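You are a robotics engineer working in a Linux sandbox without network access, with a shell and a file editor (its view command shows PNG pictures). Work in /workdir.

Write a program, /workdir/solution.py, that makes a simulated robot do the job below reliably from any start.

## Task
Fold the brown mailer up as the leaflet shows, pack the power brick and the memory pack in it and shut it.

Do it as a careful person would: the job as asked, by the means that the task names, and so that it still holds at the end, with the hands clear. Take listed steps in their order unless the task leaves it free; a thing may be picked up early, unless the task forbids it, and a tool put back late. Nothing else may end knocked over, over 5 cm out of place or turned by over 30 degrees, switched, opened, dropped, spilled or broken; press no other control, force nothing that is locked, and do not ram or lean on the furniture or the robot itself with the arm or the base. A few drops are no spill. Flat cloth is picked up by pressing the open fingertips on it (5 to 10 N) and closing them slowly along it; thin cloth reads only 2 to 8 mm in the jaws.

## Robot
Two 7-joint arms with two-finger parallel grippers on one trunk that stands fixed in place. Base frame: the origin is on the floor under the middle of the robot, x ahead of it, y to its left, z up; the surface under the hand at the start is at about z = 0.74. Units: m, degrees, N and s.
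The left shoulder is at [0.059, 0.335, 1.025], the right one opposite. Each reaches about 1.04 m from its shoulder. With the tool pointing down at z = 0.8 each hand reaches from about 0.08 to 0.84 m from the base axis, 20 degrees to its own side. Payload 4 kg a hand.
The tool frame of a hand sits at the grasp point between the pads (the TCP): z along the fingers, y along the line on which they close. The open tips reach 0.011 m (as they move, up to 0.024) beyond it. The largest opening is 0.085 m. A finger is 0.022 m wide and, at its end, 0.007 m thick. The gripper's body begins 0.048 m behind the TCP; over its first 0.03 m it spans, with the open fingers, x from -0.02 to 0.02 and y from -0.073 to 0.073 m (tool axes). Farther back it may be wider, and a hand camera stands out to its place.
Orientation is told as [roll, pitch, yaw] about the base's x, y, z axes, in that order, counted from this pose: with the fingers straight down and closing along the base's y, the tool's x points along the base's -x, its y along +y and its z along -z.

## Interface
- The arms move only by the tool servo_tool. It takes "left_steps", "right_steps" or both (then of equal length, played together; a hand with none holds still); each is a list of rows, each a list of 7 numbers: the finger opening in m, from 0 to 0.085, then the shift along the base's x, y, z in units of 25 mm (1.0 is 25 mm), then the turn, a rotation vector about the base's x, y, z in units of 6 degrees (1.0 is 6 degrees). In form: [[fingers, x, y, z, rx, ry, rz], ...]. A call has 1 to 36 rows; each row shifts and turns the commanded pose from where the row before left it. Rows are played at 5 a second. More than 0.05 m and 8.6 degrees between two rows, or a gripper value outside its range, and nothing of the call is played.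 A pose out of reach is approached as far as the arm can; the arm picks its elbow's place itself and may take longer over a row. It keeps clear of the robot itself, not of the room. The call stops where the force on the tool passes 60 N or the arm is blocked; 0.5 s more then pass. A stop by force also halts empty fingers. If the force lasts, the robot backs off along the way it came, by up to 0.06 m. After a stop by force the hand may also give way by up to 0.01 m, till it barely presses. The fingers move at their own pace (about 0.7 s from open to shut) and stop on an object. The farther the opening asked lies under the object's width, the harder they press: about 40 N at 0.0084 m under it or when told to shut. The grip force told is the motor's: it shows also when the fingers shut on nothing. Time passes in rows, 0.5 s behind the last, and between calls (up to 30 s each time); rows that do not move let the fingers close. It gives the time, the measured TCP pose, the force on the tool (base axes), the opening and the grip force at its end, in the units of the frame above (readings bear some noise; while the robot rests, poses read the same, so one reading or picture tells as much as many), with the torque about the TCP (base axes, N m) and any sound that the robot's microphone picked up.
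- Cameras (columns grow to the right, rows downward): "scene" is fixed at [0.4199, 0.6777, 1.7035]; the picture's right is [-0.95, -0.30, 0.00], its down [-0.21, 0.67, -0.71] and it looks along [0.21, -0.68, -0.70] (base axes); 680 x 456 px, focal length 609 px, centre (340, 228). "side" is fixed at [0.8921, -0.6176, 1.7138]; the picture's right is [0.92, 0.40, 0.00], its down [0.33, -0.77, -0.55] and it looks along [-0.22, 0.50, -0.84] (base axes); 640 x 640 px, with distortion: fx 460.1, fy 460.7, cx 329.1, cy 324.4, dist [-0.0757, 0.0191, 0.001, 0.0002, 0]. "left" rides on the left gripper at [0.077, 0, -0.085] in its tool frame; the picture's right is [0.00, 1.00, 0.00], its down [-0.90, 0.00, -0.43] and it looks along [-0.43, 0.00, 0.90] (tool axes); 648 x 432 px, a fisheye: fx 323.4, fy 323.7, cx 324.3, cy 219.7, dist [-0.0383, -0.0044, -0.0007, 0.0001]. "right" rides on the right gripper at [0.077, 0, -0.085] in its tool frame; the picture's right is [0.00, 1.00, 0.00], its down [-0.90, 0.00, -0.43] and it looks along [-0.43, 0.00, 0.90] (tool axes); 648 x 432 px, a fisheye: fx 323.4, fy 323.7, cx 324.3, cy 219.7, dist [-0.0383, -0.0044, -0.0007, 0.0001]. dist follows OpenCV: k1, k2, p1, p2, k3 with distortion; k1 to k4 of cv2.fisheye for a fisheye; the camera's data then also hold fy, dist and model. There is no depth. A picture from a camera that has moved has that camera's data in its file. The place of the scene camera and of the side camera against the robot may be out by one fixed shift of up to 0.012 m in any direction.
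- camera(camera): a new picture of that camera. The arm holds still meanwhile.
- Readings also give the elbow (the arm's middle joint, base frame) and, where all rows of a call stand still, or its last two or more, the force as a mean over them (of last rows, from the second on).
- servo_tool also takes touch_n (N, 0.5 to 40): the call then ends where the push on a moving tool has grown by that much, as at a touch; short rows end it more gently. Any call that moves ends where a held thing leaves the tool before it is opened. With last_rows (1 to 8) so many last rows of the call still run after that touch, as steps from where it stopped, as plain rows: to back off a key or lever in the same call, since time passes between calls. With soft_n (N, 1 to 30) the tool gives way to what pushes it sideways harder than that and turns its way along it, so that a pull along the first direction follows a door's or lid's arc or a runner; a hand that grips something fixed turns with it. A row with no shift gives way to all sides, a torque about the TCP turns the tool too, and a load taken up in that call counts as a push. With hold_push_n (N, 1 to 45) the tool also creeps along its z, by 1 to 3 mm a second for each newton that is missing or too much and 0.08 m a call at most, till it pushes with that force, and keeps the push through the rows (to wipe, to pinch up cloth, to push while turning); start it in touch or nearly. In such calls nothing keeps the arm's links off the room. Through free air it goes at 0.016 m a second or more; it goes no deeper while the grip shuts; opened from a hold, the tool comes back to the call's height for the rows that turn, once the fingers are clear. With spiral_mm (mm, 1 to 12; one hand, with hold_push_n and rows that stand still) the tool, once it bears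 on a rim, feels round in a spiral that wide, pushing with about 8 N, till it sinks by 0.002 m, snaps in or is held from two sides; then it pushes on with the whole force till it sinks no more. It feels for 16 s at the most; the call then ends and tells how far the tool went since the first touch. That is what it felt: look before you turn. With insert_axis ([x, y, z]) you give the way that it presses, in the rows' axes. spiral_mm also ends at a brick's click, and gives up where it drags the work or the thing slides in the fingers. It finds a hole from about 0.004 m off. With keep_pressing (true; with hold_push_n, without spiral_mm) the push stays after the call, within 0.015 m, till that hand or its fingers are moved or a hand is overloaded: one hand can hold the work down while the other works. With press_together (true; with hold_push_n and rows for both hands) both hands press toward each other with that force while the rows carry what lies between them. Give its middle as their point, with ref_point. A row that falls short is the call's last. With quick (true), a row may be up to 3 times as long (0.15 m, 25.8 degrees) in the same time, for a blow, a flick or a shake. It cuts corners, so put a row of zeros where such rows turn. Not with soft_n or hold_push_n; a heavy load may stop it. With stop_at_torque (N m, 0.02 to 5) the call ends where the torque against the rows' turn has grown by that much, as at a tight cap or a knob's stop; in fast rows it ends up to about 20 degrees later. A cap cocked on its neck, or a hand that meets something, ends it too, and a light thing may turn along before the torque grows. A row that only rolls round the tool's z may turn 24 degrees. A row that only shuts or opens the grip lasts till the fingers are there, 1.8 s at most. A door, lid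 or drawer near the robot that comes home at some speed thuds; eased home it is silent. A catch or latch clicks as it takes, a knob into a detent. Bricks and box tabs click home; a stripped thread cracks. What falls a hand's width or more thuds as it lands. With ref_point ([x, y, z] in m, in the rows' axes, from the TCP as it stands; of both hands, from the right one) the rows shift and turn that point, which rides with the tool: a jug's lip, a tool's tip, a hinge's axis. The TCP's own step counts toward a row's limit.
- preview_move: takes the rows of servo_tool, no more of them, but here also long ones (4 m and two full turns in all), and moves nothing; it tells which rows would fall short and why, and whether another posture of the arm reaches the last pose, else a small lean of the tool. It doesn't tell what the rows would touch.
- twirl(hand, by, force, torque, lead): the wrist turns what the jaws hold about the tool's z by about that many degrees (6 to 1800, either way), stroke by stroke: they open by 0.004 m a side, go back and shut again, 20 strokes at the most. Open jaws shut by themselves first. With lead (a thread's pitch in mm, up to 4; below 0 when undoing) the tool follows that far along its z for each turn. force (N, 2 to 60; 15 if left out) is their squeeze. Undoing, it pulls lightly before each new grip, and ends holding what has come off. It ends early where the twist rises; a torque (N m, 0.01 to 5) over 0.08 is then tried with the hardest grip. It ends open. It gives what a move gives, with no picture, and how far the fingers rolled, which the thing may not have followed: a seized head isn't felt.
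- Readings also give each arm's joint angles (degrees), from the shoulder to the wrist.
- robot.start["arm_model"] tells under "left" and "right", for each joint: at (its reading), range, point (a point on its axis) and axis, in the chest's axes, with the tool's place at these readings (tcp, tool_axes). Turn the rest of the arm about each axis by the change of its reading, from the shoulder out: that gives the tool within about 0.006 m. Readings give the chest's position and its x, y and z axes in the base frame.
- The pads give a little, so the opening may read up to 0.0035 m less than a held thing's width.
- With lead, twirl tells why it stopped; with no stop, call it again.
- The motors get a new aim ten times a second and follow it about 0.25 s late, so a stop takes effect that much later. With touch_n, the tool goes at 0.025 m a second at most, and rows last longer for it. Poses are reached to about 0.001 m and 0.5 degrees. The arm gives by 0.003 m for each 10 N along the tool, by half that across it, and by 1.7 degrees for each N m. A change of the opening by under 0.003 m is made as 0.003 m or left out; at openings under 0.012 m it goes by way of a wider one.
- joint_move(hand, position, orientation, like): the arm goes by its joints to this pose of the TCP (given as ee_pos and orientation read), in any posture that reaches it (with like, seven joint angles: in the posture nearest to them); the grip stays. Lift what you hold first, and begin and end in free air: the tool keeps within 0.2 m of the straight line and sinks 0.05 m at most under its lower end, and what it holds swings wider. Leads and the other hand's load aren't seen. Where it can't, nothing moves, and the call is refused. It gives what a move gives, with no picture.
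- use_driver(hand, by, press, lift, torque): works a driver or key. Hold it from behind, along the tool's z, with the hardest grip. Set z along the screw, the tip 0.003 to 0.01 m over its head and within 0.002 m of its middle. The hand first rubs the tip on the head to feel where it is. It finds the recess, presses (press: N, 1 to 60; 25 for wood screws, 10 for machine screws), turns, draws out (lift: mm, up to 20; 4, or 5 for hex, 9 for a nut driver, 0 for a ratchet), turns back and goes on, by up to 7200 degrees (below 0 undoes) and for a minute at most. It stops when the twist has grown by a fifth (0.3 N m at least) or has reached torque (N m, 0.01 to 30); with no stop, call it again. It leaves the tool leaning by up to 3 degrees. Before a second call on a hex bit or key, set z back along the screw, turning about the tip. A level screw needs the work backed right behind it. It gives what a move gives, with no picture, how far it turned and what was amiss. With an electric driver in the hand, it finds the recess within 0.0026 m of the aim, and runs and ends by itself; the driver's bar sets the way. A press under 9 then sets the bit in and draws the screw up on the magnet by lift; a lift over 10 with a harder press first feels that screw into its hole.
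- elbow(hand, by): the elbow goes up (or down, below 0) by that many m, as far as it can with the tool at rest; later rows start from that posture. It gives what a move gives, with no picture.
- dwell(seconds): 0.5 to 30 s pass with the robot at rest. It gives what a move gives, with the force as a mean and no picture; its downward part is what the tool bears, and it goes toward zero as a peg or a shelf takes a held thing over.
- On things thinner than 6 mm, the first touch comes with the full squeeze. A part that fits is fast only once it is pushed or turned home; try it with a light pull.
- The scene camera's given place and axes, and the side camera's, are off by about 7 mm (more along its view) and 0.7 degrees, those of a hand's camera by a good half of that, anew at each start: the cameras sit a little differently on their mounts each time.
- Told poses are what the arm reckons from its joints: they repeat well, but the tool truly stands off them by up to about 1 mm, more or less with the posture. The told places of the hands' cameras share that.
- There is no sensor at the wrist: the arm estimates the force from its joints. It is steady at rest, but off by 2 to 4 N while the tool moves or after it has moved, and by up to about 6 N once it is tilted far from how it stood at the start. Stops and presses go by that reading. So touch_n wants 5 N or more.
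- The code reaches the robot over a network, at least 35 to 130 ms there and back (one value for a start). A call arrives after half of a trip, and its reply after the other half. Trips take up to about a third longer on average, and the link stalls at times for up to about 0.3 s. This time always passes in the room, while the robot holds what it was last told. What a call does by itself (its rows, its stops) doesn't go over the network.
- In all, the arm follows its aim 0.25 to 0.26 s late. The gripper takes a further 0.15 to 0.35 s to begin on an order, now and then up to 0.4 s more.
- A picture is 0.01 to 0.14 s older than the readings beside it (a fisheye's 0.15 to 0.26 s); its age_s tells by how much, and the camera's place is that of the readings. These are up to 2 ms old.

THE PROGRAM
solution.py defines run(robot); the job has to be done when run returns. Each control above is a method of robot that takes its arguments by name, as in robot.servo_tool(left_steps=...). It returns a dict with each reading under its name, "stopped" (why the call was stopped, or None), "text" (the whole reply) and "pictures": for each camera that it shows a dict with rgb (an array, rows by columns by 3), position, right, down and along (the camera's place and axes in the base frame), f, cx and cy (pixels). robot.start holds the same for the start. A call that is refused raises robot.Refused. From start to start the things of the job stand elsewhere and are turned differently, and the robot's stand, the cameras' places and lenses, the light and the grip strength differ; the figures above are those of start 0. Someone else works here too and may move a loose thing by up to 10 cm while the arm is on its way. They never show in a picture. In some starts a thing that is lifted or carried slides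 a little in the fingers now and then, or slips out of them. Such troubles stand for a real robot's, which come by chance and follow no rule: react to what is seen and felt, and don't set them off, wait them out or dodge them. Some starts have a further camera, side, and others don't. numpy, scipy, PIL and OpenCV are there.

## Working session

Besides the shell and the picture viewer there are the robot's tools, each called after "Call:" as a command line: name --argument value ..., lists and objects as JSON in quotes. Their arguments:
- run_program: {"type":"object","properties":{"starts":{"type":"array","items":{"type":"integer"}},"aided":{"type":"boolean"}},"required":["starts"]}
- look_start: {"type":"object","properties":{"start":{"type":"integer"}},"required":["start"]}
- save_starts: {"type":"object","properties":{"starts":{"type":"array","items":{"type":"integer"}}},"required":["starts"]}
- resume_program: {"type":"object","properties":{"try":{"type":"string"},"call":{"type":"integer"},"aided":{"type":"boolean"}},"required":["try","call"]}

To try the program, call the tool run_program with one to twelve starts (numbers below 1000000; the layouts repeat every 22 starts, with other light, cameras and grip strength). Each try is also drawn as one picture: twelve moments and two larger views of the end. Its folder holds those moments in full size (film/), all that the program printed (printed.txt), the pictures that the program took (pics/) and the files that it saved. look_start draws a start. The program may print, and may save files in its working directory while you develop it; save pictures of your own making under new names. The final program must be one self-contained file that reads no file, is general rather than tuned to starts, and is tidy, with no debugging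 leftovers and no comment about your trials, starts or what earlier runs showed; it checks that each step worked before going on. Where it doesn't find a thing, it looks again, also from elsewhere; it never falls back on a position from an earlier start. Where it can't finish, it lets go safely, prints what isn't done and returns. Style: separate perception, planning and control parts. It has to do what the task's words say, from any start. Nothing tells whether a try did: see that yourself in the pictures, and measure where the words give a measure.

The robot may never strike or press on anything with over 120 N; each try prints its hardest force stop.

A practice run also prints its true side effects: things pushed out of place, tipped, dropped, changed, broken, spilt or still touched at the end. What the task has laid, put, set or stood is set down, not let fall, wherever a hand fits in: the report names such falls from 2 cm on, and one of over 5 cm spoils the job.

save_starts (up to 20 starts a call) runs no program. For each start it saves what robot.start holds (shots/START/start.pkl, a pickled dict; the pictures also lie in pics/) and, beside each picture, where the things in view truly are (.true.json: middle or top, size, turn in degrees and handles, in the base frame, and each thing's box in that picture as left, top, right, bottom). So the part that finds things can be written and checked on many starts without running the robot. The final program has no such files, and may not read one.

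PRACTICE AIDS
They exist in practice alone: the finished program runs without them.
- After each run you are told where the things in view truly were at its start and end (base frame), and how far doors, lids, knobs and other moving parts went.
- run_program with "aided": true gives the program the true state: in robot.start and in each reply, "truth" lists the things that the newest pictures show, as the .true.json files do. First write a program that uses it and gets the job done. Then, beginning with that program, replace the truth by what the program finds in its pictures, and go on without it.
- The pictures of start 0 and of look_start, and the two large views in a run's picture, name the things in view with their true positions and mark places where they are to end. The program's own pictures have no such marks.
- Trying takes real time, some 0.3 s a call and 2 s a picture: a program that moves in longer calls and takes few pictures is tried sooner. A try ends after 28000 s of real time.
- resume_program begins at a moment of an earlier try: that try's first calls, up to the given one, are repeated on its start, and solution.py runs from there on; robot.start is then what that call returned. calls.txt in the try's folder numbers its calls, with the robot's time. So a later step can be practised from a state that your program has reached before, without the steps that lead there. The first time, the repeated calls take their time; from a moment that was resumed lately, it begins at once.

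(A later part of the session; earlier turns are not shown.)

```bash
cd /workdir && sed -n 360,380p parts/2_planning.py; cat parts/3_items.py parts/4_control.py
```

```text
        return frame.tip(point, frame.attitude(270, lean), edge=-11)

    start = 40 if mailer.angle("front") > HALF_RAISED else -6
    outside = lifting(start).shifted(frame.vector([0, -22, 0]))
    return [*hold_down(mailer, "left", -28, 32, frame.attitude(180, 15)), Look("right"),
            travel("right", outside.raised(150), outside.raised(50), outside),
            move("right", *map(lifting, np.linspace(start, 140, 22)), stride=10), Wait(5),
            move("right", *map(lifting, np.linspace(140, 62, 9)), stride=15),
            move("right", lifting(62).backed(40).raised(70)), Release("left", 130)]


def wall_grip(mailer, hand, radius=42, opening=0.0, lift=0.0, tilt=0.0, pivot=245):
    """Jaws astride the front wall; `tilt` tips the mailer up about a line `pivot` to its side."""
    frame, angle = mailer.frame, mailer.angle("front")
    tipping = rotation(frame.vector([0, -tilt, 0]))
    edge = frame.point([-pivot * np.sign(tilt), 0, 0])
    point = frame.point(on_panel("front", mailer.angles, 0, -61.4 - radius))
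    attitude = frame.attitude(outward(hand), 90 - angle, 270)
    return Pose(edge + tipping @ (point - edge) + lift * UP, tipping @ attitude, opening)




# ======================================================================================
# Planning: the things to be packed
# ======================================================================================

class FreeRoom:
    """Distances on the table top from a set of outlines."""

    CELL, CORNER, SHAPE = 5.0, np.array([0.0, -900.0]), (260, 360)

    def __init__(self, outlines):
        free = np.ones(self.SHAPE, np.uint8)
        for outline in outlines:
            cv2.fillPoly(free, [np.rint(self.cells(outline)[:, ::-1]).astype(np.int32)], 0)
        self.distances = self.CELL * ndimage.distance_transform_edt(free)

    def cells(self, points):
        return (np.asarray(points)[:, :2] - self.CORNER) / self.CELL

    def at(self, points):
        return ndimage.map_coordinates(self.distances, self.cells(points).T, order=1, mode="nearest")

    def around(self, item):
        corners = item.corners()
        return self.at(np.linspace(corners, np.roll(corners, 1, 0), 8).reshape(-1, 3)).min()


def room_for_hand(poses, mailer, items):
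    """The least gap that a hand on these poses keeps to the mailer and the items."""
    obstacles = [item._replace(length=part * item.length, width=item.width * side)
                 .corners(item.height)
                 for item in items for part in np.linspace(0, 1, 12) for side in np.linspace(0, 1, 6)]
    for mask, turn, shift in zip(PANEL_MASKS, *placements(mailer)):
        obstacles.append(BLANK_GRID.points[::3, ::3, :2][mask[::3, ::3]] @ turn[:, :2].T + shift)
    spheres = np.vstack([hand_spheres(pose) for pose in poses])
    return np.min(cKDTree(np.vstack(obstacles)).query(spheres[:, :3])[0] - spheres[:, 3])


def folding_ground(slide_frames, table):
    """Outlines of all that the mailer and the low hands will pass over."""
    edge, sideways, work = overhang_frame(table), sideways_frame(table), work_frame(table)
    parts = np.linspace(0, 1, 9)
    places = [Mailer(frame, {}) for frame in slide_frames]
    places += [Mailer(edge.toward(sideways, part), {"front": 70}) for part in parts]
    places += [Mailer(sideways.toward(work, part), {"front": 70, "back": 60}) for part in parts]
    return [outline for mailer in places for outline in mailer.outlines().values()] + [
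        sideways.point([(-15, 280, 0), (95, 280, 0), (95, 500, 0), (-15, 500, 0)]),
        work.point([(-450, -55, 0), (450, -55, 0), (450, 55, 0), (300, 110, 0), (-300, 110, 0),
                    (-450, 55, 0)])]


def packing_ground(table):
    return [packing_frame(table).point([(-250, -150, 0), (250, -150, 0), (250, 260, 0), (-250, 260, 0)])]


def in_box(item, mailer):
    return (np.abs(mailer.frame.local(item.frame.origin)[:2]) < (95, 55)).all()


def stowed(item, mailer):
    """Whether the item lies in the box and leaves room for the lid's wings and flap."""
    corners = mailer.frame.local(item.corners())[:, :2]
    return ((corners > (-95, -53)) & (corners < (95, 68))).all()


def hand_for(item):
    return "left" if item.frame.y > 40 else "right"


def azimuth(hand, frame):
    return bearing(frame.origin - SHOULDER[hand])


def parking_place(item, room, table):
    """The nearest free place, with the item turned so that it is easily taken for packing."""
    hand = hand_for(item)
    spots = np.mgrid[table.front + 70:table.back - 60:10,
                     table.right + 150:table.left - 75:10].reshape(2, -1).T
    reach = np.linalg.norm(spots - SHOULDER[hand][:2], axis=1)
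    cost = (np.linalg.norm(spots - item.frame.origin[:2], axis=1)
            + 40 * np.maximum(0, 80 - room.at(spots))
            + 3 * np.maximum(0, np.abs(reach - 520) - 140))
    spot = Frame(*spots[np.argmin(cost)], 0)
    place = Frame(spot.x, spot.y, azimuth(hand, spot) + 135 * SIDE[hand])
    if room.around(item.at(place)) < 10:
        raise Trouble(f"there is no room to lay the {item.name} aside")
    return place


def item_grip(item, heading, lean, support=0.0):
    """Jaws shut across the item; the wrist leans along it, to the camera's side if positive."""
    height = support + 4.6 + 11 * sin(abs(lean))
    pose = item.frame.tip((0, 0, height), item.frame.attitude(heading, lean), item.width)
    return pose.opened(item.width - 9)


def pick_up(item, hand, grip, lift, opening=80):
    wide = grip.opened(opening)
    return [travel(hand, wide.raised(230), wide.raised(110), settle=2,
                   about=azimuth(hand, item.frame)), Look(hand),
            move(hand, wide, stride=25), move(hand, grip, settle=4),
            Gripped(hand, item.width - 5, item.width + 5), move(hand, grip.raised(lift), stride=25)]


def set_down(item, hand, grip, play):
    loose = grip.opened(item.width + play)
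    return [move(hand, grip.raised(10), stride=20), move(hand, grip, stride=5, settle=1),
            move(hand, loose, settle=4), move(hand, loose.backed(130), stride=25)]


def plan_parking(item, place, heading, lean, flip):
    hand = hand_for(item)
    grip = item_grip(item.at(place), flip, lean)
    return [*pick_up(item, hand, item_grip(item, heading, lean), 40),
            travel(hand, grip.raised(40), about=azimuth(hand, place)),
            *set_down(item, hand, grip, 25)]


def plan_drawing_near(item, lean):
    """A fingertip behind an item that lies too far away to be gripped pulls it closer."""
    hand = hand_for(item)
    frame = Frame(item.frame.x, item.frame.y, azimuth(hand, item.frame))
    behind = frame.local(item.corners())[:, 0].max() + 8 + item.height * sin(lean) / cos(lean)
    attitude = frame.attitude(90 * SIDE[hand], lean, 180)

    def at(x, z):
        return frame.tip((x, 0, z), attitude)

    return [travel(hand, at(behind - 120, 200), at(behind - 60, 110), settle=2), Look(hand),
            move(hand, at(behind, 50), at(behind, 9), stride=20),
            move(hand, at(behind - 150, 9), stride=10),
            move(hand, at(behind - 140, 9), at(behind - 140, 130))]


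def plan_packing(item, mailer, x, heading, lean):
    """Lay the item in the box `x` from its middle, coming in sideways under the lid's wings."""
    hand, frame = hand_for(item), mailer.frame
    place = Frame(*frame.point((x, 4 + item.slid, 0))[:2], frame.yaw)
    grip = item_grip(item.at(place), 270, lean, CARD)

    def over(sideways, forward, z):
        return grip.shifted(frame.vector([sideways, -forward, z]))

    if in_box(item, mailer):
        return [*pick_up(item, hand, item_grip(item, heading, lean, CARD), 72, item.width + 14),
                travel(hand, over(0, 4, 72)), *set_down(item, hand, grip, 7)]
    taken, aside = item_grip(item, heading, lean), SIDE[hand] * frame.local(item.frame.origin)[0]
    beside = taken.shifted(frame.vector([SIDE[hand] * max(0, 260 - aside), 0, 0]))
    lift = 40 if aside > 170 else 110
    return [*pick_up(item, hand, taken, lift), move(hand, beside.raised(lift)),
            travel(hand, over(260 * SIDE[hand] - x, 12, lift), settle=2), Look(hand, held=True),
            move(hand, over(190 * SIDE[hand] - x, 12, 92), over(0, 12, 92), over(0, 4, 72)),
            *set_down(item, hand, grip, 7)]


def plan_nudge(item, mailer, x):
    """A finger shifts an item in the box toward the right wall, to `x`."""
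    frame, hand = mailer.frame, "right"
    start = frame.local(item.corners())[:, 0].min() - 16

    def at(x, y, z):
        return frame.tip((x, y, z), frame.attitude(270, 12))

    end = x - item.width / 2 - 7
    return [travel(hand, at(230, -40, 150), at(start, -30, 130), at(start, 4, 80)),
            move(hand, at(start, 4, 10), stride=25), move(hand, at(end, 4, 10), stride=10),
            move(hand, at(end - 5, 4, 10), at(end - 5, -30, 130))]


# ======================================================================================
# Control
# ======================================================================================

HOLDING_FORCE = 25.0
MOST_ROWS = 36
NEAREST_WALL = -540.0


class Arms:
    """Plays steps on the robot and keeps track of where each hand is told to be."""

    def __init__(self, robot):
        self.robot, self.reading = robot, robot.start
        chest = np.array(robot.start["chest position"]), np.array(robot.start["chest axes"])
        self.models = {hand: Arm(robot.start["arm_model"][hand], *chest) for hand in HANDS}
        self.aims = {hand: self.measured(hand) for hand in HANDS}
        self.grips, self.trails, self.preloads = {}, {}, {}
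        self.wall, self.clicks = NEAREST_WALL, 0

    def measured(self, hand):
        turn = Rotation.from_euler("xyz", self.reading[f"{hand}_orientation"], degrees=True)
        return Pose(1000 * np.array(self.reading[f"{hand}_ee_pos"]), turn.as_matrix() @ TOOL_DOWN,
                    1000 * self.reading[f"{hand}_gripper_width"])

    def force(self, hand):
        return np.array(self.reading[f"{hand}_contact_force"])

    def posture(self, hand):
        return np.array(self.reading[f"{hand}_joint angles"])

    def heading(self, hand):
        """The hand's heading, with the whole turns that its wrist has made."""
        aim = self.aims[hand]
        wound = bearing(wrist_from_shoulder(hand, aim)) + SIDE[hand] * self.posture(hand)[6]
        return wrap(tilt_and_heading(aim.attitude)[2], wound)

    def anchor(self, hand):
        """Count further moves from where the hand really is."""
        self.aims[hand] = self.measured(hand).opened(self.aims[hand].opening)

    def picture(self, camera):
        return self.robot.camera(camera=camera)["pictures"][camera]

    def play(self, step):
        if isinstance(step, Move):
            self.move(step)
        elif isinstance(step, Press):
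            self.press(*step)
        elif isinstance(step, Release):
            self.release(*step)
        elif isinstance(step, Gripped):
            self.grips[step.hand], self.trails[step.hand] = step, [self.aims[step.hand]]
            self.check_grips()
        else:
            self.reading = self.robot.dwell(seconds=step.seconds)

    def move(self, step, most_calls=24):
        """Play a Move, in as many calls as it takes."""
        rest = step
        for _ in range(most_calls):
            rows, _ = rows_of(rest, self.aims, {hand: self.heading(hand) for hand in HANDS})
            count = len(next(iter(rows.values())))
            done = self.servo_clear_of_wall({hand: (poses + poses[-1:] * step.settle)[:MOST_ROWS]
                                             for hand, poses in rows.items()})
            if done == count + step.settle:
                break
            rest = step._replace(travel=False, paths={hand: poses[min(done, count - 1):]
                                                      for hand, poses in rows.items()})
        else:
            raise Trouble("the move keeps being cut short")
        for hand in step.paths if step.travel else ():
            self.anchor(hand)

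    def servo_clear_of_wall(self, rows):
        """Play rows until the right elbow comes near the wall, then draw that elbow in."""
        poses = rows.get("right", [])
        clear = rows_clear_of_wall(self.models["right"], self.posture("right"), poses, self.wall)
        if clear == len(poses):
            return self.servo(rows)
        done = self.servo({hand: poses[:clear] for hand, poses in rows.items()}) if clear else 0
        before = self.reading["right_elbow"][1]
        self.reading = self.robot.elbow(hand="right", by=0.04)
        if self.reading["right_elbow"][1] < before + 0.003:
            raise Trouble("the right arm has no room beside the wall")
        return done

    def servo(self, rows):
        """Play one call; tell how many rows are done."""
        steps = {}
        for hand, poses in rows.items():
            steps[f"{hand}_steps"] = [
                [float(np.clip(pose.opening, 0, 85)) / 1000,
                 *((pose.point - last.point) / 25).tolist(),
                 *(rotation_between(last.attitude, pose.attitude) / 6).tolist()]
                for last, pose in zip([self.aims[hand]] + poses, poses)]
            if poses[-1].opening != self.aims[hand].opening:
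                self.grips.pop(hand, None)
        self.reading = self.robot.servo_tool(**steps)
        self.aims.update({hand: poses[-1] for hand, poses in rows.items()})
        text, stopped = self.reading["text"], self.reading["stopped"]
        last_row = re.search(r"stopped in row (\d+)", text)
        done = int(last_row.group(1)) - 1 if last_row else len(poses) - bool(stopped)
        self.clicks += str(self.reading.get("heard")).count("click")
        for hand in self.grips:
            self.trails[hand] += rows.get(hand, [])[:done]
        shortfalls = [1000 * float(metres) for metres in re.findall(r"short by ([\d.]+) m", text)]
        for hand in HANDS if stopped else rows if shortfalls else ():
            self.anchor(hand)
        self.check_grips()
        if max(shortfalls, default=0) > 6:
            raise Trouble("a pose is out of reach")
        if stopped and "held thing left" not in stopped:
            raise Trouble(stopped)
        for hand, preload in self.preloads.items() if stopped else ():
            self.move(move(hand, self.aims[hand].shifted(preload), stride=8, settle=1))
        return done

    def check_grips(self):
        for hand, least, most in list(self.grips.values()):
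            if not least <= self.measured(hand).opening <= most:
                del self.grips[hand]
                raise Trouble(f"the {hand} hand does not hold what it should")

    def press(self, hand, pose):
        idle, aim = self.force(hand), pose.raised(-8)
        self.move(move(hand, aim, stride=6, settle=2))
        for _ in range(2):
            push = self.force(hand) - idle
            aim = aim.shifted(np.r_[push[:2] / 2, (push[2] - HOLDING_FORCE) / 1.6])
            self.move(move(hand, aim, stride=5, settle=2))
            if abs(self.measured(hand).point[2] - pose.point[2]) > 8:
                raise Trouble(f"the {hand} hand did not land on the card")
        self.preloads[hand] = aim.point - self.measured(hand).point

    def release(self, hand, height):
        self.preloads.pop(hand, None)
        pose = self.measured(hand).opened(self.aims[hand].opening)
        self.move(move(hand, pose.raised(3), pose.raised(20), stride=10))
        self.move(move(hand, pose.raised(height), stride=30))

    def take_posture(self, hand, posture, halvings=2):
        """Swing the elbow with the hand at rest; a swing that is refused is made in two halves."""
        aim = self.aims[hand]
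        angles = Rotation.from_matrix(aim.attitude @ TOOL_DOWN).as_euler("xyz", degrees=True)
        try:
            self.reading = self.robot.joint_move(
                hand=hand, position=(aim.point / 1000).tolist(), orientation=angles.tolist(),
                like=np.asarray(posture, float).tolist())
            self.anchor(hand)
        except self.robot.Refused:
            if not halvings:
                raise
            for goal in ((self.posture(hand) + posture) / 2, posture):
                self.take_posture(hand, goal, halvings - 1)

    def withdraw(self):
        """Put back what is gripped and draw both hands back, one that holds down last."""
        for hand in list(self.grips):
            with suppress(Trouble):
                self.move(move(hand, *self.trails[hand][::-1], settle=1))
        holding, self.grips, self.preloads = list(self.preloads), {}, {}
        for hand in sorted(HANDS, key=holding.__contains__):
            pose = self.measured(hand)
            if pose.point[2] < TABLE_TOP + 290:
                gripping = pose.opening > self.aims[hand].opening + 1.5
                pose = pose.opened(pose.opening + 12 * gripping)
                with suppress(Trouble):
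                    self.move(move(hand, pose, settle=3))
                    self.move(move(hand, pose.backed(90), stride=20))
```

```bash
cd /workdir && cat parts/5_job.py; cat dev/exp.sh dev/show.sh; cat dev/tail.py
```

```text
# ======================================================================================
# The job
# ======================================================================================

TRIES = 3
WALLS = ("back", "front")


class Job:
    """The leaflet's steps in order; each is planned from a fresh look and checked afterward."""

    def __init__(self, robot):
        self.refused = robot.Refused
        self.arms, self.eyes = Arms(robot), Eyes()
        self.table, self.mailer, self.items, self.last_views = None, None, {}, []

    def stages(self):
        return [("finding the blank and the two things", self.survey),
                ("sliding the blank to the table's edge", self.slide_blank),
                ("raising the front wall", self.raise_front),
                ("raising the back wall", self.raise_back),
                ("folding the ears in", self.fold_ears),
                ("rolling the side walls over the ears", self.roll_side_walls),
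                ("packing the two things", self.pack),
                ("folding the lid's wings", self.fold_wings),
                ("shutting the lid", self.shut)]

    # ---- looking

    def watch_poses(self):
        middle = middle_of(self.mailer) if self.mailer else (540, 20)
        return {hand: watch_pose(hand, middle) for hand in HANDS}

    def rest(self):
        for hand, pose in self.watch_poses().items():
            self.arms.play(travel(hand, *way_out(hand, self.arms.aims[hand], self.mailer), pose,
                                  settle=2))

    def views(self, hands=HANDS):
        return [self.eyes.view(hand, self.arms.picture(hand)) for hand in hands]

    def views_from(self, hand, poses):
        """Pictures from each of the poses in turn."""
        for pose in poses:
            self.arms.play(travel(hand, pose, settle=2))
            yield from self.views([hand])

    def search(self, hand):
        views = list(self.views_from(hand, search_poses(hand)))
        self.rest()
        return views

    def survey(self):
        self.arms.play(Move({hand: [pose] for hand, pose in self.watch_poses().items()},
                            settle=2, travel=True))
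        for hand in HANDS:
            self.arms.take_posture(hand, USUAL_POSTURE)
        views = self.views()
        for hand in HANDS:
            views += self.views_from(hand, search_poses(hand))
        self.mailer = self.eyes.find_blank(views)
        if self.mailer is None:
            raise Trouble("the blank is not to be seen")
        for hand in HANDS:
            self.rest()
            views += self.views_from(hand, calibration_poses(hand, middle_of(self.mailer)))
        self.rest()
        self.mailer = self.eyes.calibrate(views, self.mailer)
        self.table = self.eyes.find_table(views, self.mailer)
        self.arms.wall = self.table.right
        self.last_views = views
        for item in ITEMS:
            self.find(item)

    def look(self, expected=None):
        """Find the mailer anew; `expected` holds the angles of panels that were worked on."""
        self.rest()
        self.last_views = self.views()
        seen = self.eyes.find_mailer(self.last_views, self.mailer, expected or {})
        if seen is None:
            views = self.last_views + [view for hand in HANDS for view in self.search(hand)]
            seen = self.eyes.find_mailer(views, self.mailer, expected or {})
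        if seen is None:
            raise Trouble("the mailer is not to be seen")
        self.mailer = seen

    def find(self, item):
        """Find an item in the last pictures, else in new ones from elsewhere."""
        views = list(self.last_views)
        seen = self.eyes.find_item(views, item, self.mailer)
        for hand in sorted(HANDS, key=lambda hand: item.frame is None or hand != hand_for(item)):
            if seen is None:
                views += self.search(hand)
                seen = self.eyes.find_item(views, item, self.mailer)
        if seen is None:
            raise Trouble(f"the {item.name} is not to be seen")
        self.items[item.name] = seen
        return seen

    # ---- acting

    def route_of(self, hand, steps):
        return route(steps, hand, self.arms.aims[hand], self.arms.heading(hand))

    def postures_for(self, steps):
        """For each hand, the posture to take first (or None) and the margin that it leaves."""
        return {hand: choose_posture(self.arms.models[hand], hand, self.arms.posture(hand),
                                     self.route_of(hand, steps), self.table) for hand in HANDS}

    def others(self, item):
        return [other for other in self.items.values() if other.name != item.name]

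    def feasible(self, steps, item):
        """Whether the arm can follow the steps, and the hand touches nothing but the item."""
        poses = self.route_of(hand_for(item), steps)
        return (room_for_hand(poses, self.mailer, self.others(item)) > 0
                and min(margin for _, margin in self.postures_for(steps).values()) > 15)

    def carry_out(self, plan, subject, look_again):
        """Play `plan(subject)`; at a Look the rest is planned anew from what is seen."""
        steps = plan(subject)
        try:
            for hand, (posture, _) in self.postures_for(steps).items():
                if posture is not None:
                    self.arms.take_posture(hand, posture)
            for index in range(len(steps)):
                if isinstance(steps[index], Look):
                    subject = look_again(steps[index], subject, self.views([steps[index].hand]))
                    steps = plan(subject)
                else:
                    self.arms.play(steps[index])
        except (Trouble, self.refused) as trouble:
            print(f"Trying again: {trouble}")
            self.arms.withdraw()

    def check_mailer(self, _, mailer, views):
        if not self.eyes.unmoved(views, mailer):
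            raise Trouble("the mailer has moved")
        return mailer

    def check_item(self, look, item, views):
        if look.held:
            slid = self.eyes.slide_in_hand(views[0], item, self.arms.measured(look.hand))
            if abs(slid) > 25:
                raise Trouble(f"the {item.name} is held too far from its middle")
            return item._replace(slid=slid)
        seen = self.eyes.find_item(views, item, self.mailer)
        if (seen is None or not seen.frame.near(item.frame, 30, 25)
                or hand_for(seen) != hand_for(item)):
            raise Trouble(f"the {item.name} has moved")
        return seen

    def work_on_mailer(self, plan, expected=None, goal=None):
        self.carry_out(plan, self.mailer, self.check_mailer)
        self.mailer = self.mailer.at(goal or self.mailer.frame)
        self.look(expected)

    def work_on_item(self, item, plans):
        """Carry out the first of the plans that is feasible; tell if there was one."""
        plan = next((plan for plan in plans if self.feasible(plan(item), item)), None)
        if plan:
            self.carry_out(plan, item, self.check_item)
            self.look()
            self.find(item)
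        return plan is not None

    def bring(self, goal, distance=25, turn=10):
        for _ in range(TRIES):
            if self.mailer.frame.near(goal, distance, turn):
                return
            self.work_on_mailer(partial(plan_carry, goal=goal), goal=goal)
        if not self.mailer.frame.near(goal, 2 * distance, 2 * turn):
            raise Trouble("the mailer could not be brought into place")

    def fold(self, plan, place, expected, least):
        """Repeat a fold until each panel in `least` stands at that angle or more."""
        for tries in range(TRIES + 1):
            if all(self.mailer.angle(panel) >= angle for panel, angle in least.items()):
                return
            if tries < TRIES:
                place()
                self.work_on_mailer(plan, expected)
        raise Trouble(f"the {' and the '.join(least)} did not stay folded")

    # ---- the stages

    def lay_aside(self, item, ground):
        others = [other.corners() for other in self.others(item)]
        place = parking_place(item, FreeRoom(ground + others), self.table)
        plans = [partial(plan_parking, place=place, heading=heading, lean=lean, flip=flip)
                 for lean in (0, 18, -18, 32, -32) for heading in (0, 180) for flip in (0, 180)]
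        plans += [partial(plan_drawing_near, lean=lean) for lean in (30, 42, 54)]
        if not self.work_on_item(item, plans):
            raise Trouble(f"the {item.name} is out of reach")

    def slide_blank(self):
        goal, strokes = overhang_frame(self.table), []
        for _ in range(14):
            arrived = self.mailer.frame.near(goal, 7, 3)
            if arrived or not strokes or not self.mailer.frame.near(strokes[0][1][0], 12, 4):
                strokes = [] if arrived else plan_slide(self.mailer.frame, goal, self.table)
            ground = folding_ground([frame for _, frames in strokes for frame in frames], self.table)
            room = FreeRoom(ground)
            in_the_way = [item for item in self.items.values() if room.around(item) < 20]
            if in_the_way:
                self.lay_aside(in_the_way[0], ground)
            elif arrived:
                return
            else:
                nooks, frames = strokes.pop(0)
                self.work_on_mailer(partial(plan_stroke, nooks=nooks, frames=frames[1:]),
                                    goal=frames[-1])
                for name, item in self.items.items():
                    self.items[name] = self.eyes.find_item(self.last_views, item, self.mailer) or item
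        raise Trouble("the blank did not get to the table's edge")

    def raise_front(self):
        def place():
            if self.mailer.angle("front") <= HALF_RAISED:
                self.slide_blank()

        self.fold(plan_front_wall, place, {"front": 79}, {"front": 68})

    def raise_back(self):
        self.fold(plan_back_wall, partial(self.bring, sideways_frame(self.table), 20, 6),
                  {"back": 72}, {"back": 58})

    def bring_to_work(self):
        self.bring(work_frame(self.table))

    def bring_to_packing(self):
        self.bring(packing_frame(self.table), 30)

    def fold_ears(self):
        for hand in HANDS[::-1]:
            ears = [f"{hand} {wall} ear" for wall in WALLS]
            self.fold(partial(plan_ears, hand=hand), self.bring_to_work,
                      dict.fromkeys(ears, 86), dict.fromkeys(ears, EAR_SQUARE))

    def roll_side_walls(self):
        for hand in HANDS[::-1]:
            self.fold(partial(plan_outer_wall, hand=hand), self.bring_to_work,
                      {f"{hand} outer": 45, "front": 78}, {f"{hand} outer": 30})
        for hand in HANDS[::-1]:
            self.roll_side_wall(hand)

    def roll_side_wall(self, hand):
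        """Both tabs should be heard to click; if not, the wall is pressed home once more."""
        plan, clicks = partial(plan_inner_wall, hand=hand), self.arms.clicks
        wall = {f"{hand} outer": 90, f"{hand} top": 92, f"{hand} inner": 87}
        expected, least = {**wall, "front": 90, "back": 90}, dict(zip(wall, (80, 65, 65)))
        self.fold(plan, self.bring_to_work, expected, least)
        if self.arms.clicks < clicks + 2:
            self.work_on_mailer(plan, expected)
            self.fold(plan, self.bring_to_work, expected, least)

    def make_room(self, item):
        """Move the box away from an item that lies too close to it, and lay the item aside."""
        frame, gap = self.mailer.frame, self.mailer.frame.y - item.frame.y
        if abs(gap) < 230:
            self.bring(Frame(frame.x, frame.y + np.sign(gap) * min(200, 280 - abs(gap)), frame.yaw))
        self.lay_aside(self.find(item), packing_ground(self.table))

    def put_in(self, item, x):
        for _ in range(2 * TRIES):
            self.bring_to_packing()
            item = self.find(item)
            if stowed(item, self.mailer):
                return item
            plans = [partial(plan_packing, mailer=self.mailer, x=x, heading=heading, lean=lean)
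                     for lean in (18, 28) for heading in (0, 180)]
            if not self.work_on_item(item, plans):
                if in_box(item, self.mailer):
                    return item
                self.make_room(item)
        raise Trouble(f"the {item.name} did not get into the box")

    def pack(self):
        memory = self.put_in(MEMORY, 16)
        for _ in range(TRIES):
            if self.mailer.frame.local(memory.corners())[:, 0].min() < 16:
                self.work_on_mailer(partial(plan_nudge, memory, x=49))
                memory = self.find(memory)
        self.put_in(BRICK, -16)

    def fold_wings(self):
        for hand in HANDS[::-1]:
            self.fold(partial(plan_wing, hand=hand), self.bring_to_packing,
                      {f"{hand} wing": 91}, {f"{hand} wing": 84})

    def shut(self):
        self.fold(plan_flap, self.bring_to_packing, {"flap": 62}, {"flap": 45})
        self.fold(plan_lid, self.bring_to_packing, {"lid": 90, "flap": 90}, {"lid": 84})


def run(robot):
    job = Job(robot)
    stages = job.stages()
    for index, (name, stage) in enumerate(stages):
        try:
            stage()
        except (Trouble, robot.Refused) as trouble:
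            print(f"Stopped: {trouble}. Not done: {', '.join(name for name, _ in stages[index:])}.")
            with suppress(Trouble, robot.Refused):
                job.arms.withdraw()
                job.rest()
            return
    print("The mailer is folded, packed and shut.")
#!/bin/bash
# exp.sh : dev build with the run function from stdin
cd /workdir; python dev/build.py dev ${1:-2} 0 9
cat >> solution.py <<'F'

def setup(robot, run, n):
    """A job in the state of find number n of that run."""
    spy = Spy(robot); job = logged(Job(spy)); job.eyes = TruthEyes(); job.eyes.spy = spy; job.eyes.layout = layout_of_run()
    f = [f for f in map(json.loads, open(f'/workdir/runs/{run}/finds.jsonl')) if f['n'] <= n][-1]
    job.mailer = Mailer(Frame(*f['frame']), f['angles']); job.eyes.mounts = {h: np.array(v) for h, v in f['mounts'].items()}
    import sys; sys.path.insert(0, '/workdir/dev'); import cam, glob
    for h in HANDS: job.eyes.view(h, cam.load([p for p in sorted(glob.glob(f'/workdir/runs/{run}/pics/*_{h}.png')) if '/000_' not in p][0]))
    job.table = job.eyes.find_table(None, None); job.arms.wall = job.table.right
    return spy, job
def snap(spy, *cams):
    for c in cams: spy.camera(camera=c)
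    log('   SNAP', fmt(spy.mailer()))
F
cat >> solution.py
#!/bin/bash
# show.sh RUN : compact log; the last four pictures of camera $2 go to view/a.png
cd /workdir; cut -c1-170 runs/$1/log.txt | sed -e 's/ e-\?[0-9]* / /g' -e 's/servo //' -e 's/; the comm.*//' -e 's/ [0-9]*s / /' -e 's/ | $//' -e 's/ *! stopped in row.*left the tool/   STOP/' | grep -v "SNAP\|table"


# ---------------------------------------------------------------- development tail
import os, json, pickle, time, builtins, traceback, inspect
_log = open('log.txt', 'w') if '/runs/' in os.getcwd() else None
def log(*a): builtins.print(*a, file=_log, flush=True)
def print(*a):
    builtins.print(*a)
    if _log: log('>>>', *a)
TRUE_NAMES = {'front wall': 'front', 'back wall': 'back', 'lid': 'lid', 'tuck flap': 'flap'}
for _h in HANDS:
    TRUE_NAMES.update({f'{_h} front ear': f'{_h} front ear', f'{_h} back ear': f'{_h} back ear', f'{_h} lid wing': f'{_h} wing',
                       f'{_h} outer wall': f'{_h} outer', f'{_h} wall top': f'{_h} top', f'{_h} inner wall': f'{_h} inner'})
def short(n): return ''.join(w[0] for w in n.split()).upper() if ' ' in n else n
def fmt(m): return f"({m.frame.x:.1f},{m.frame.y:.1f},{m.frame.yaw:.1f}) " + ' '.join(f'{short(k)}={v:.0f}' for k, v in m.angles.items() if abs(v) > 1.5)
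class Spy:
    """Logs every call and keeps the truth."""
    def __init__(s, robot):
        s.robot, s.Refused, s.n, s.truth, s.last = robot, robot.Refused, 0, {}, robot.start
        start = robot.start
        if 'left_ee_pos' not in start: start = dict(robot.dwell(seconds=0.5))
        if 'arm_model' not in start:
            k = int(os.getcwd().split('start')[-1].split('_')[0].split('/')[0]) if _log else 0
            start = dict(start, arm_model=pickle.load(open(f'/workdir/shots/{k % 22}/start.pkl', 'rb'))['arm_model'])
        s.start = s.last = start; s.note(start); s.looks = []
    def note(s, r):
        for t in r.get('truth') or []: s.truth[t['name'].replace('brown mailer ', '')] = dict(t, n=s.n)
    def mailer(s):
        m = s.truth['brown mailer']; A = [(0, 0)]; B = [m['centre'][:2]]
        for n, p in {'right outer wall': (103.3, 0), 'front wall': (0, -61.4), 'back wall': (0, 61.4), 'left outer wall': (-103.3, 0)}.items():
            t = s.truth.get(n)
            if t and t['n'] == m['n']: A.append(p); B.append(t['pivot'][:2])
        A = np.array(A, float); B = np.array(B) * 1000; yaw = m['yaw']
        if len(A) >= 4:
            a = A - A.mean(0); b = B - B.mean(0)
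            yaw += np.clip(wrap(np.degrees(np.arctan2(np.sum(a[:, 0] * b[:, 1] - a[:, 1] * b[:, 0]), np.sum(a * b))) - yaw), -0.5, 0.5)
        c = B.mean(0) - rotation(UP * yaw)[:2, :2] @ A.mean(0)
        return Mailer(Frame(*c, yaw), {v: s.truth[k]['now'] for k, v in TRUE_NAMES.items() if k in s.truth})
    def __getattr__(s, name):
        f = getattr(s.robot, name)
        def call(**kw):
            try: r = f(**kw)
            except s.Refused as e: log('   REFUSED', name, e); raise
            s.n += 1; s.note(r)
            if name == 'camera':
                if _log and s.truth:
                    with open('looks.jsonl', 'a') as o: o.write(json.dumps({'n': s.n, 'camera': kw['camera'], 'truth': s.truth, 'hands': {k: v for k, v in s.last.items() if k.split('_', 1)[-1] in ('ee_pos', 'orientation', 'gripper_width', 'joint angles')}}) + '\n')
                return r
            if _log:
                with open('calls.jsonl', 'a') as o: o.write(json.dumps({'n': s.n, 'name': name, 'kw': kw, 'r': {k: v for k, v in r.items() if k.split('_', 1)[-1] in ('ee_pos', 'orientation', 'gripper_width', 'joint angles', 'elbow', 'contact_force', 'stopped', 't')}, 'keys': [k for k in r if k not in s.start]}, default=lambda x: np.asarray(x).tolist()) + '\n')
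            s.last = r; o = f"[{s.n}] {r['t']:.0f}s {name[:5]}"
            M = s.mailer() if 'brown mailer' in s.truth else None
            F = M.frame if M else BASE
            for h in HANDS:
                if h + '_steps' in kw or kw.get('hand') == h:
                    R = Rotation.from_euler('xyz', r[h + '_orientation'], degrees=True).as_matrix() @ TOOL_DOWN
                    p = F.local(np.array(r[h + '_ee_pos']) * 1000 + R[:, 2] * fingertip_reach(r[h + '_gripper_width'] * 1000))
                    o += f" {h[0].upper()}{len(kw.get(h + '_steps', ''))}({p[0]:.0f},{p[1]:.0f},{p[2]:.0f}) f{np.round(np.array(r[h + '_contact_force']) @ F.axes).astype(int).tolist()} g{r[h + '_gripper_width'] * 1000:.0f} e{r[h + '_elbow'][1] * 1000:.0f}".replace(', ', ',')
            if M:
                t = fmt(M) + (f" tilt{s.truth['brown mailer']['tilt']}" if s.truth['brown mailer'].get('tilt') else '')
                new = [w for w in t.split() if w not in getattr(s, 'words_', None) or []] if 'words_' in s.__dict__ else t.split()
                s.words_ = t.split(); o += ' | ' + ' '.join(new)
            if _log: log(o)
            known = ('hardest press', 'stops so far', 'mean force', 'still pressing', 'ee_pos', 'orientation', 'contact_force', 'torque', 'gripper_', 'joint angles', 'elbow', 'chest', 't:')
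            for l in r['text'].split('\n'):
                if not any(k in l.split(':')[0] + ':' for k in known) and 'allow a turn' not in l and l not in ('taken', ''): log('   !', l[:200])
            return r
        return call
TABLES = json.load(open('/workdir/dev/tables.json')) if os.path.exists('/workdir/dev/tables.json') else {}
def err(a, b, k=1): return f'[{a.x - b.x:+.1f} {a.y - b.y:+.1f} {wrap(k * (a.yaw - b.yaw)) / k:+.1f}]'
class TruthEyes(Eyes):
    """TRUTH 1: the truth steers, 2: only compared."""
    spy = None; layout = 0
    def calibrate(s, views, blank):
        m = Eyes.calibrate(s, views, blank); t = s.spy.mailer(); log('  calibrated', err(m.frame, t.frame), json.dumps({h: np.round(v, 3).tolist() for h, v in s.mounts.items()})); return t if TRUTH == 1 else m
    def find_table(s, views, blank):
        t = Eyes.find_table(s, views, blank) if views else Table(*TABLES[str(s.layout)]); log('  table', np.round(t, 1).tolist()); return t
    def find_mailer(s, views, mailer, expected):
        t = s.spy.mailer()
        if _log:
            with open('finds.jsonl', 'a') as o: o.write(json.dumps({'n': s.spy.n, 'views': len(views), 'frame': [mailer.frame.x, mailer.frame.y, mailer.frame.yaw], 'angles': mailer.angles, 'expected': expected, 'mounts': {h: v.tolist() for h, v in s.mounts.items()}}) + '\n')
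        if TRUTH == 1: log('  look', fmt(t)); return t
        m = Eyes.find_mailer(s, views, mailer, expected)
        if m is None: log('  look', fmt(t), 'NONE', s.quality); return m
        log('  look', fmt(t), f'q{s.quality[1]:.2f}', 'ERR', err(m.frame, t.frame), ' '.join(f'{short(k)}{m.angle(k) - v:+.0f}' for k, v in t.angles.items() if abs(m.angle(k) - v) > 2.5)); return m
    def unmoved(s, views, mailer):
        if _log:
            with open('finds.jsonl', 'a') as o: o.write(json.dumps({'n': s.spy.n, 'views': 1, 'frame': [mailer.frame.x, mailer.frame.y, mailer.frame.yaw], 'angles': mailer.angles, 'expected': {}, 'mounts': {h: v.tolist() for h, v in s.mounts.items()}}) + '\n')
        ok = Eyes.unmoved(s, views, mailer); log('  unmoved', ok, round(s.quality[1], 2), err(mailer.frame, s.spy.mailer().frame)); return ok
    def slide_in_hand(s, view, item, pose):
        d = Eyes.slide_in_hand(s, view, item, pose); t = s.spy.truth[item.name]
        true = (np.array(t['centre']) * 1000 - pose.backed(-fingertip_reach(item.width)).point)
        log('  slid', round(d, 1), 'true', round(true @ unit(pose.attitude[:, 0] * (1, 1, 0)), 1), 'z', round(true[2], 1), t.get('tilt') or ''); return d
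    def find_item(s, views, item, mailer):
        seen = Eyes.find_item(s, views, item, mailer) if views else None
        t = s.spy.truth.get(item.name)
        if t is None: log('  item', item.name, 'no truth', seen and (seen.frame.x, seen.frame.y)); return seen
        true = item.at(Frame(t['centre'][0] * 1000, t['centre'][1] * 1000, wrap(2 * t['yaw'], 2 * item.frame.yaw if item.frame else 0) / 2))
        log('  item', item.name, t['centre'], t['yaw'], t.get('tilt') or '', 'ERR', seen and err(seen.frame, true.frame, 2), np.round(getattr(s, 'score', 0), 2), 'narrow' if seen and seen.width < 30 else '')
        return true if TRUTH == 1 else seen
def layout_of_run():
    return int(re.search(r'start(\d+)', os.getcwd()).group(1)) % 22
def logged(job):
    for name in ('carry_out',):
        f = getattr(job, name)
        def g(plan, *a, f=f):
            log('==', getattr(getattr(plan, 'func', plan), '__name__', ''), {k: (round(v.x), round(v.y), round(v.yaw)) if isinstance(v, Frame) else v for k, v in getattr(plan, 'keywords', {}).items() if k not in ('mailer', 'nooks', 'frames')},
                {h: (None if q is None else np.round(q).astype(int).tolist(), round(m)) for h, (q, m) in job.postures_for(plan(a[0])).items()})
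            return f(plan, *a)
        setattr(job, name, g)
    return job
def run(robot, layout=None):
    spy = Spy(robot); job = logged(Job(spy)); t0 = time.time()
    if TRUTH:
        job.eyes = TruthEyes(); job.eyes.spy = spy; job.eyes.layout = layout_of_run() if layout is None else layout
    stages = job.stages()
    try:
        if FIRST:
            job.table = job.eyes.find_table(None, None); job.arms.wall = job.table.right; job.mailer = spy.mailer(); job.items = {i.name: job.eyes.find_item(None, i, None) for i in ITEMS if i.name in spy.truth}; job.look()
        for name, stage in stages[FIRST:LAST]:
            log('#####', name, f'real {time.time() - t0:.0f}s'); stage()
        log('##### END', f'real {time.time() - t0:.0f}s', fmt(job.mailer))
    except Exception:
        log(traceback.format_exc()); log('##### FAILED', f'real {time.time() - t0:.0f}s')
    return job
```

```bash
cd /workdir && ls runs | tail -30; dev/show.sh 063_start14 | tail -32; echo ------; dev/show.sh 058_start14 | tail -28
```

```text
050_start5
050_start6
050_start7
050_start8
050_start9
051_start0
051_start10
051_start4
051_start6
052_start0
052_start1
052_start3
052_start9
053_start4
054_start0
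054_start10
054_start4
054_start6
055_start11
055_start12
055_start13
055_start14
056_start14
057_start14
058_start14
059_start14
060_start14
061_start14
062_start14
063_start14
[74] L2(-101,8,66) f[0,0,12] g76
[75] L2(-101,8,66) f[-1,-1,14] g71
[76] L2(-100,8,65) f[1,-2,14] g66 | LBE=89
[77] L2(-101,9,66) f[0,-2,2] g60
   STOP
[78] L2(-100,8,65) f[-1,-2,18] g60 | LFE=89 LBE=90 RT=52
ANGLES (3.5, 0, 0) [82, 87]
[80] L4(-100,-4,79) f[1,-1,-1] g49 | (550.3,61.0,-89.0) LFE=88 LBE=88 RT=53
   STOP
[81] L1(-101,-3,81) f[1,-1,-1] g49 | RT=52
[82] L5(-101,-3,82) f[0,-1,0] g85
REST [81, 82]
[84] L6(-101,-1,66) f[0,-1,12] g87 | LBE=89
[85] L2(-101,-2,65) f[0,-1,11] g82
[86] L2(-101,-2,64) f[-1,-3,12] g76
[87] L2(-101,-3,64) f[0,-4,14] g71
[88] L2(-100,-3,64) f[0,-4,15] g68 | LW=-2
[89] L2(-100,-4,64) f[1,-4,16] g59
ANGLES (-3.5, 0, 0) [91, 91]
[91] R15(90,-9,21) f[-1,-2,3] g36 | (550.3,61.0,-89.2) front=91 RT=68 RI=86
[92] R3(93,-10,14) f[-2,0,3] g33 | RT=69 RI=92
[93] R13(101,-9,13) f[-4,-1,0] g9 | (550.6,61.0,-89.2) LBE=90 RI=111
[94] R5(100,-9,14) f[-1,1,0] g30 | (550.6,60.7,-89.2) RT=66 RI=103
[95] R3(102,-11,99) f[-3,0,-2] g30 | (551.7,59.0,-89.0) LBE=89 RFE=89 RBE=89 RO=85 RT=47 RI=75 tilt1
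[96] R4(98,-11,89) f[0,-2,2] g0 | RI=73
[97] R2(99,-10,76) f[0,-2,0] g0 | LO=45 RI=72
[98] R8(94,-10,69) f[-2,-3,18] g0 | (552.0,59.0,-89.0) RO=84 RT=59 RI=69
[99] R2(98,-12,130) f[-1,-3,-2] g0 | (552.1,58.9,-89.0) front=92 lid=-4 LO=44 RT=39 RI=62
[100] L4(-101,-5,82) f[1,-1,0] g61 | (552.0,59.0,-89.0) LFE=87 LBE=88 RFE=86 RBE=85 RO=52
   STOP
[101] L1(-101,-4,84) f[0,0,-1] g61
[102] L4(-101,-4,195) f[1,1,-1] g61 | (551.5,59.1,-89.0) front=79
------
[1] L6(-99,15,123) f[0,-1,0] g85 | (549.6,60.0,-89.2) front=78 LFE=89 LBE=88 LO=46 RFE=104 RBE=104 RO=93 RT=52 RI=20
[2] L3(-99,15,79) f[0,0,0] g85 | (549.7,60.0,-89.2) back=68
[3] L4(-98,17,72) f[1,0,5] g86 | LBE=89
[5] L10(-98,-4,72) f[-1,1,7] g82 | (549.0,60.0,-89.0) RFE=97 RBE=102 RO=91 RT=56 RI=19
[7] L4(-98,-5,68) f[0,0,8] g80 | RFE=93 RBE=90 RO=90 RT=57
[9] L2(-98,-3,67) f[-1,-1,9] g77 | LFE=90 RFE=90
[10] L2(-98,-2,66) f[-1,-2,9] g72 | LFE=89 RI=18
[11] L2(-98,0,66) f[-1,-2,8] g69 | RT=58
[12] L2(-98,2,65) f[0,-2,8] g66
[14] R15(90,-8,19) f[-1,-1,3] g36 | (549.1,60.0,-88.9) front=91 RT=99 RI=55
[15] R3(92,-9,13) f[-3,1,0] g33 | RI=61
[16] R13(101,-9,14) f[-2,-1,2] g9 | (550.1,58.3,-88.9) LFE=87 LBE=88 LO=45 RT=71 RI=109
[17] R5(101,-9,15) f[0,-2,0] g30 | LBE=87 RT=78 RI=102
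[18] R3(101,-9,97) f[1,-2,-2] g30 | (550.0,58.3,-89.0) RI=101
[19] R4(99,-9,89) f[0,1,1] g0
[20] R2(97,-9,76) f[2,-1,0] g0
[21] R8(96,-9,70) f[4,-5,22] g0 | RT=94 RI=86
   ! heard: click, click
[22] R2(98,-9,131) f[-1,-1,-2] g0 | (550.2,58.4,-88.8) back=88 RT=93
[23] L3(-98,1,81) f[1,0,0] g65 | (550.0,58.7,-89.0)
   STOP
[24] L1(-99,1,85) f[1,0,-2] g65
[25] L4(-100,0,195) f[0,-1,-1] g65 | (550.2,58.6,-88.8)
[26] L24(-228,-9,270) f[1,0,0] g0
[27] R36(231,-16,264) f[0,-1,-1] g0 | (550.0,58.7,-89.0)
[28] R4(231,-16,270) f[0,-1,-1] g0
  look (550.0,58.7,-89.0) front=91 back=88 LFE=87 LBE=87 LO=45 RFE=90 RBE=90 RO=90 RT=93 RI=86 q0.95 ERR [-0.9 -1.7 +0.1] RFE-3 RBE-3 RT-10 RI+9
```

```bash
cd /workdir && for r in 055_start14 055_start13 055_start12; do echo "=== $r"; dev/show.sh $r | grep -A24 "== plan_inner_wall" | head -60; done
```

```text
=== 055_start14
== plan_inner_wall {'hand': 'right'} {'left': (None, 65), 'right': ([27, 14, 0, 97, 13, 50, -34], 49)}
[228] joint R0(208,-15,271) f[1,-2,-2] g0
[229] L22(-56,-9,16) f[0,-1,0] g0 | (549.4,60.0,-89.1)
[230] L6(-55,-9,4) f[0,-4,14] g0 | (549.6,60.0,-89.1)
[231] L4(-55,-9,4) f[-2,-7,26] g0
[232] L3(-55,-9,4) f[-1,-1,22] g0
  unmoved True 0.85 [-0.9 -2.2 +0.4]
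[234] R36(254,-8,66) f[0,-2,-2] g56
[235] R2(254,-8,67) f[0,-2,0] g56
[236] R24(92,-7,82) f[1,-3,4] g56 | front=78 LBE=88 RFE=105 RBE=105 RO=93 RT=52 RI=18
[237] L4(-54,-10,24) f[0,0,-2] g0 | RI=19
[238] L3(-55,-9,105) f[0,-1,-1] g0 | (549.6,60.0,-89.2)
[239] L6(-99,5,122) f[1,-1,0] g85 | (549.7,60.0,-89.0) RFE=104 RI=20
[240] L3(-100,4,77) f[0,-2,1] g85 | RBE=104
[241] L5(-99,9,69) f[0,0,11] g87 | LFE=91 LBE=90 RFE=106 RBE=102 RO=92 RI=21
[242] L2(-99,10,69) f[1,1,10] g84 | LBE=91
[243] L2(-99,5,65) f[1,-1,3] g75 | LFE=90 LBE=90 RFE=94 RBE=91 RO=90 RT=55 RI=20
   STOP
[244] L2(-99,5,66) f[1,-1,10] g79 | LBE=89 RFE=92 RI=19
[245] L2(-99,4,64) f[1,0,11] g70 | RFE=90 RBE=90 RT=56
[246] L2(-99,4,65) f[0,-1,3] g60 | LFE=89 RI=18
   STOP
[247] L2(-99,3,64) f[0,-1,13] g64 | (549.0,60.3,-89.0)
[248] L2(-98,4,63) f[-1,0,14] g56 | LFE=90 RW=-2
[249] L2(-98,6,65) f[0,-2,2] g48 | LFE=89
--
== plan_inner_wall {'hand': 'right'} {'left': (None, 64), 'right': (None, 5)}
[268] L22(-56,-10,17) f[0,-1,0] g0 | (550.8,59.6,-88.4)
[269] L6(-57,-9,4) f[-1,-5,17] g0
[270] L4(-56,-9,4) f[-1,-5,23] g0
[271] L3(-56,-9,4) f[0,-3,25] g0
  unmoved True 0.81 [-1.5 -2.0 +0.1]
[273] R33(162,-10,180) f[1,-2,1] g85 | (550.7,59.4,-88.5)
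[274] elbow R0(162,-10,180) f[-2,-1,0] g85
[275] R2(157,-9,174) f[1,-3,-2] g85
[276] elbow R0(157,-9,174) f[1,-3,-1] g85
   ! right hand out of reach, approached as far as the arm can: row 1
>>> Trying again: the right arm has no room beside the wall
[277] R4(156,-9,174) f[1,0,0] g85
[278] elbow R0(156,-9,174) f[0,0,0] g85
   ! right hand out of reach, approached as far as the arm can: row 1
[279] elbow R0(156,-9,174) f[0,0,0] g85
   ! right hand out of reach, approached as far as the arm can: row 1
[280] L4(-56,-9,4) f[1,-2,3] g0 | (551.4,59.4,-88.7)
[281] L5(-68,-10,93) f[1,-1,0] g0
[282] L25(-252,-21,270) f[1,-2,1] g0 | (551.4,59.3,-88.6)
[283] elbow R0(156,-9,175) f[0,0,-1] g85
   ! right hand out of reach, approached as far as the arm can: row 1
Traceback (most recent call last):
  File "solution.py", line 2248, in run
    log('#####', name, f'real {time.time() - t0:.0f}s'); stage()
=== 055_start13
=== 055_start12
```

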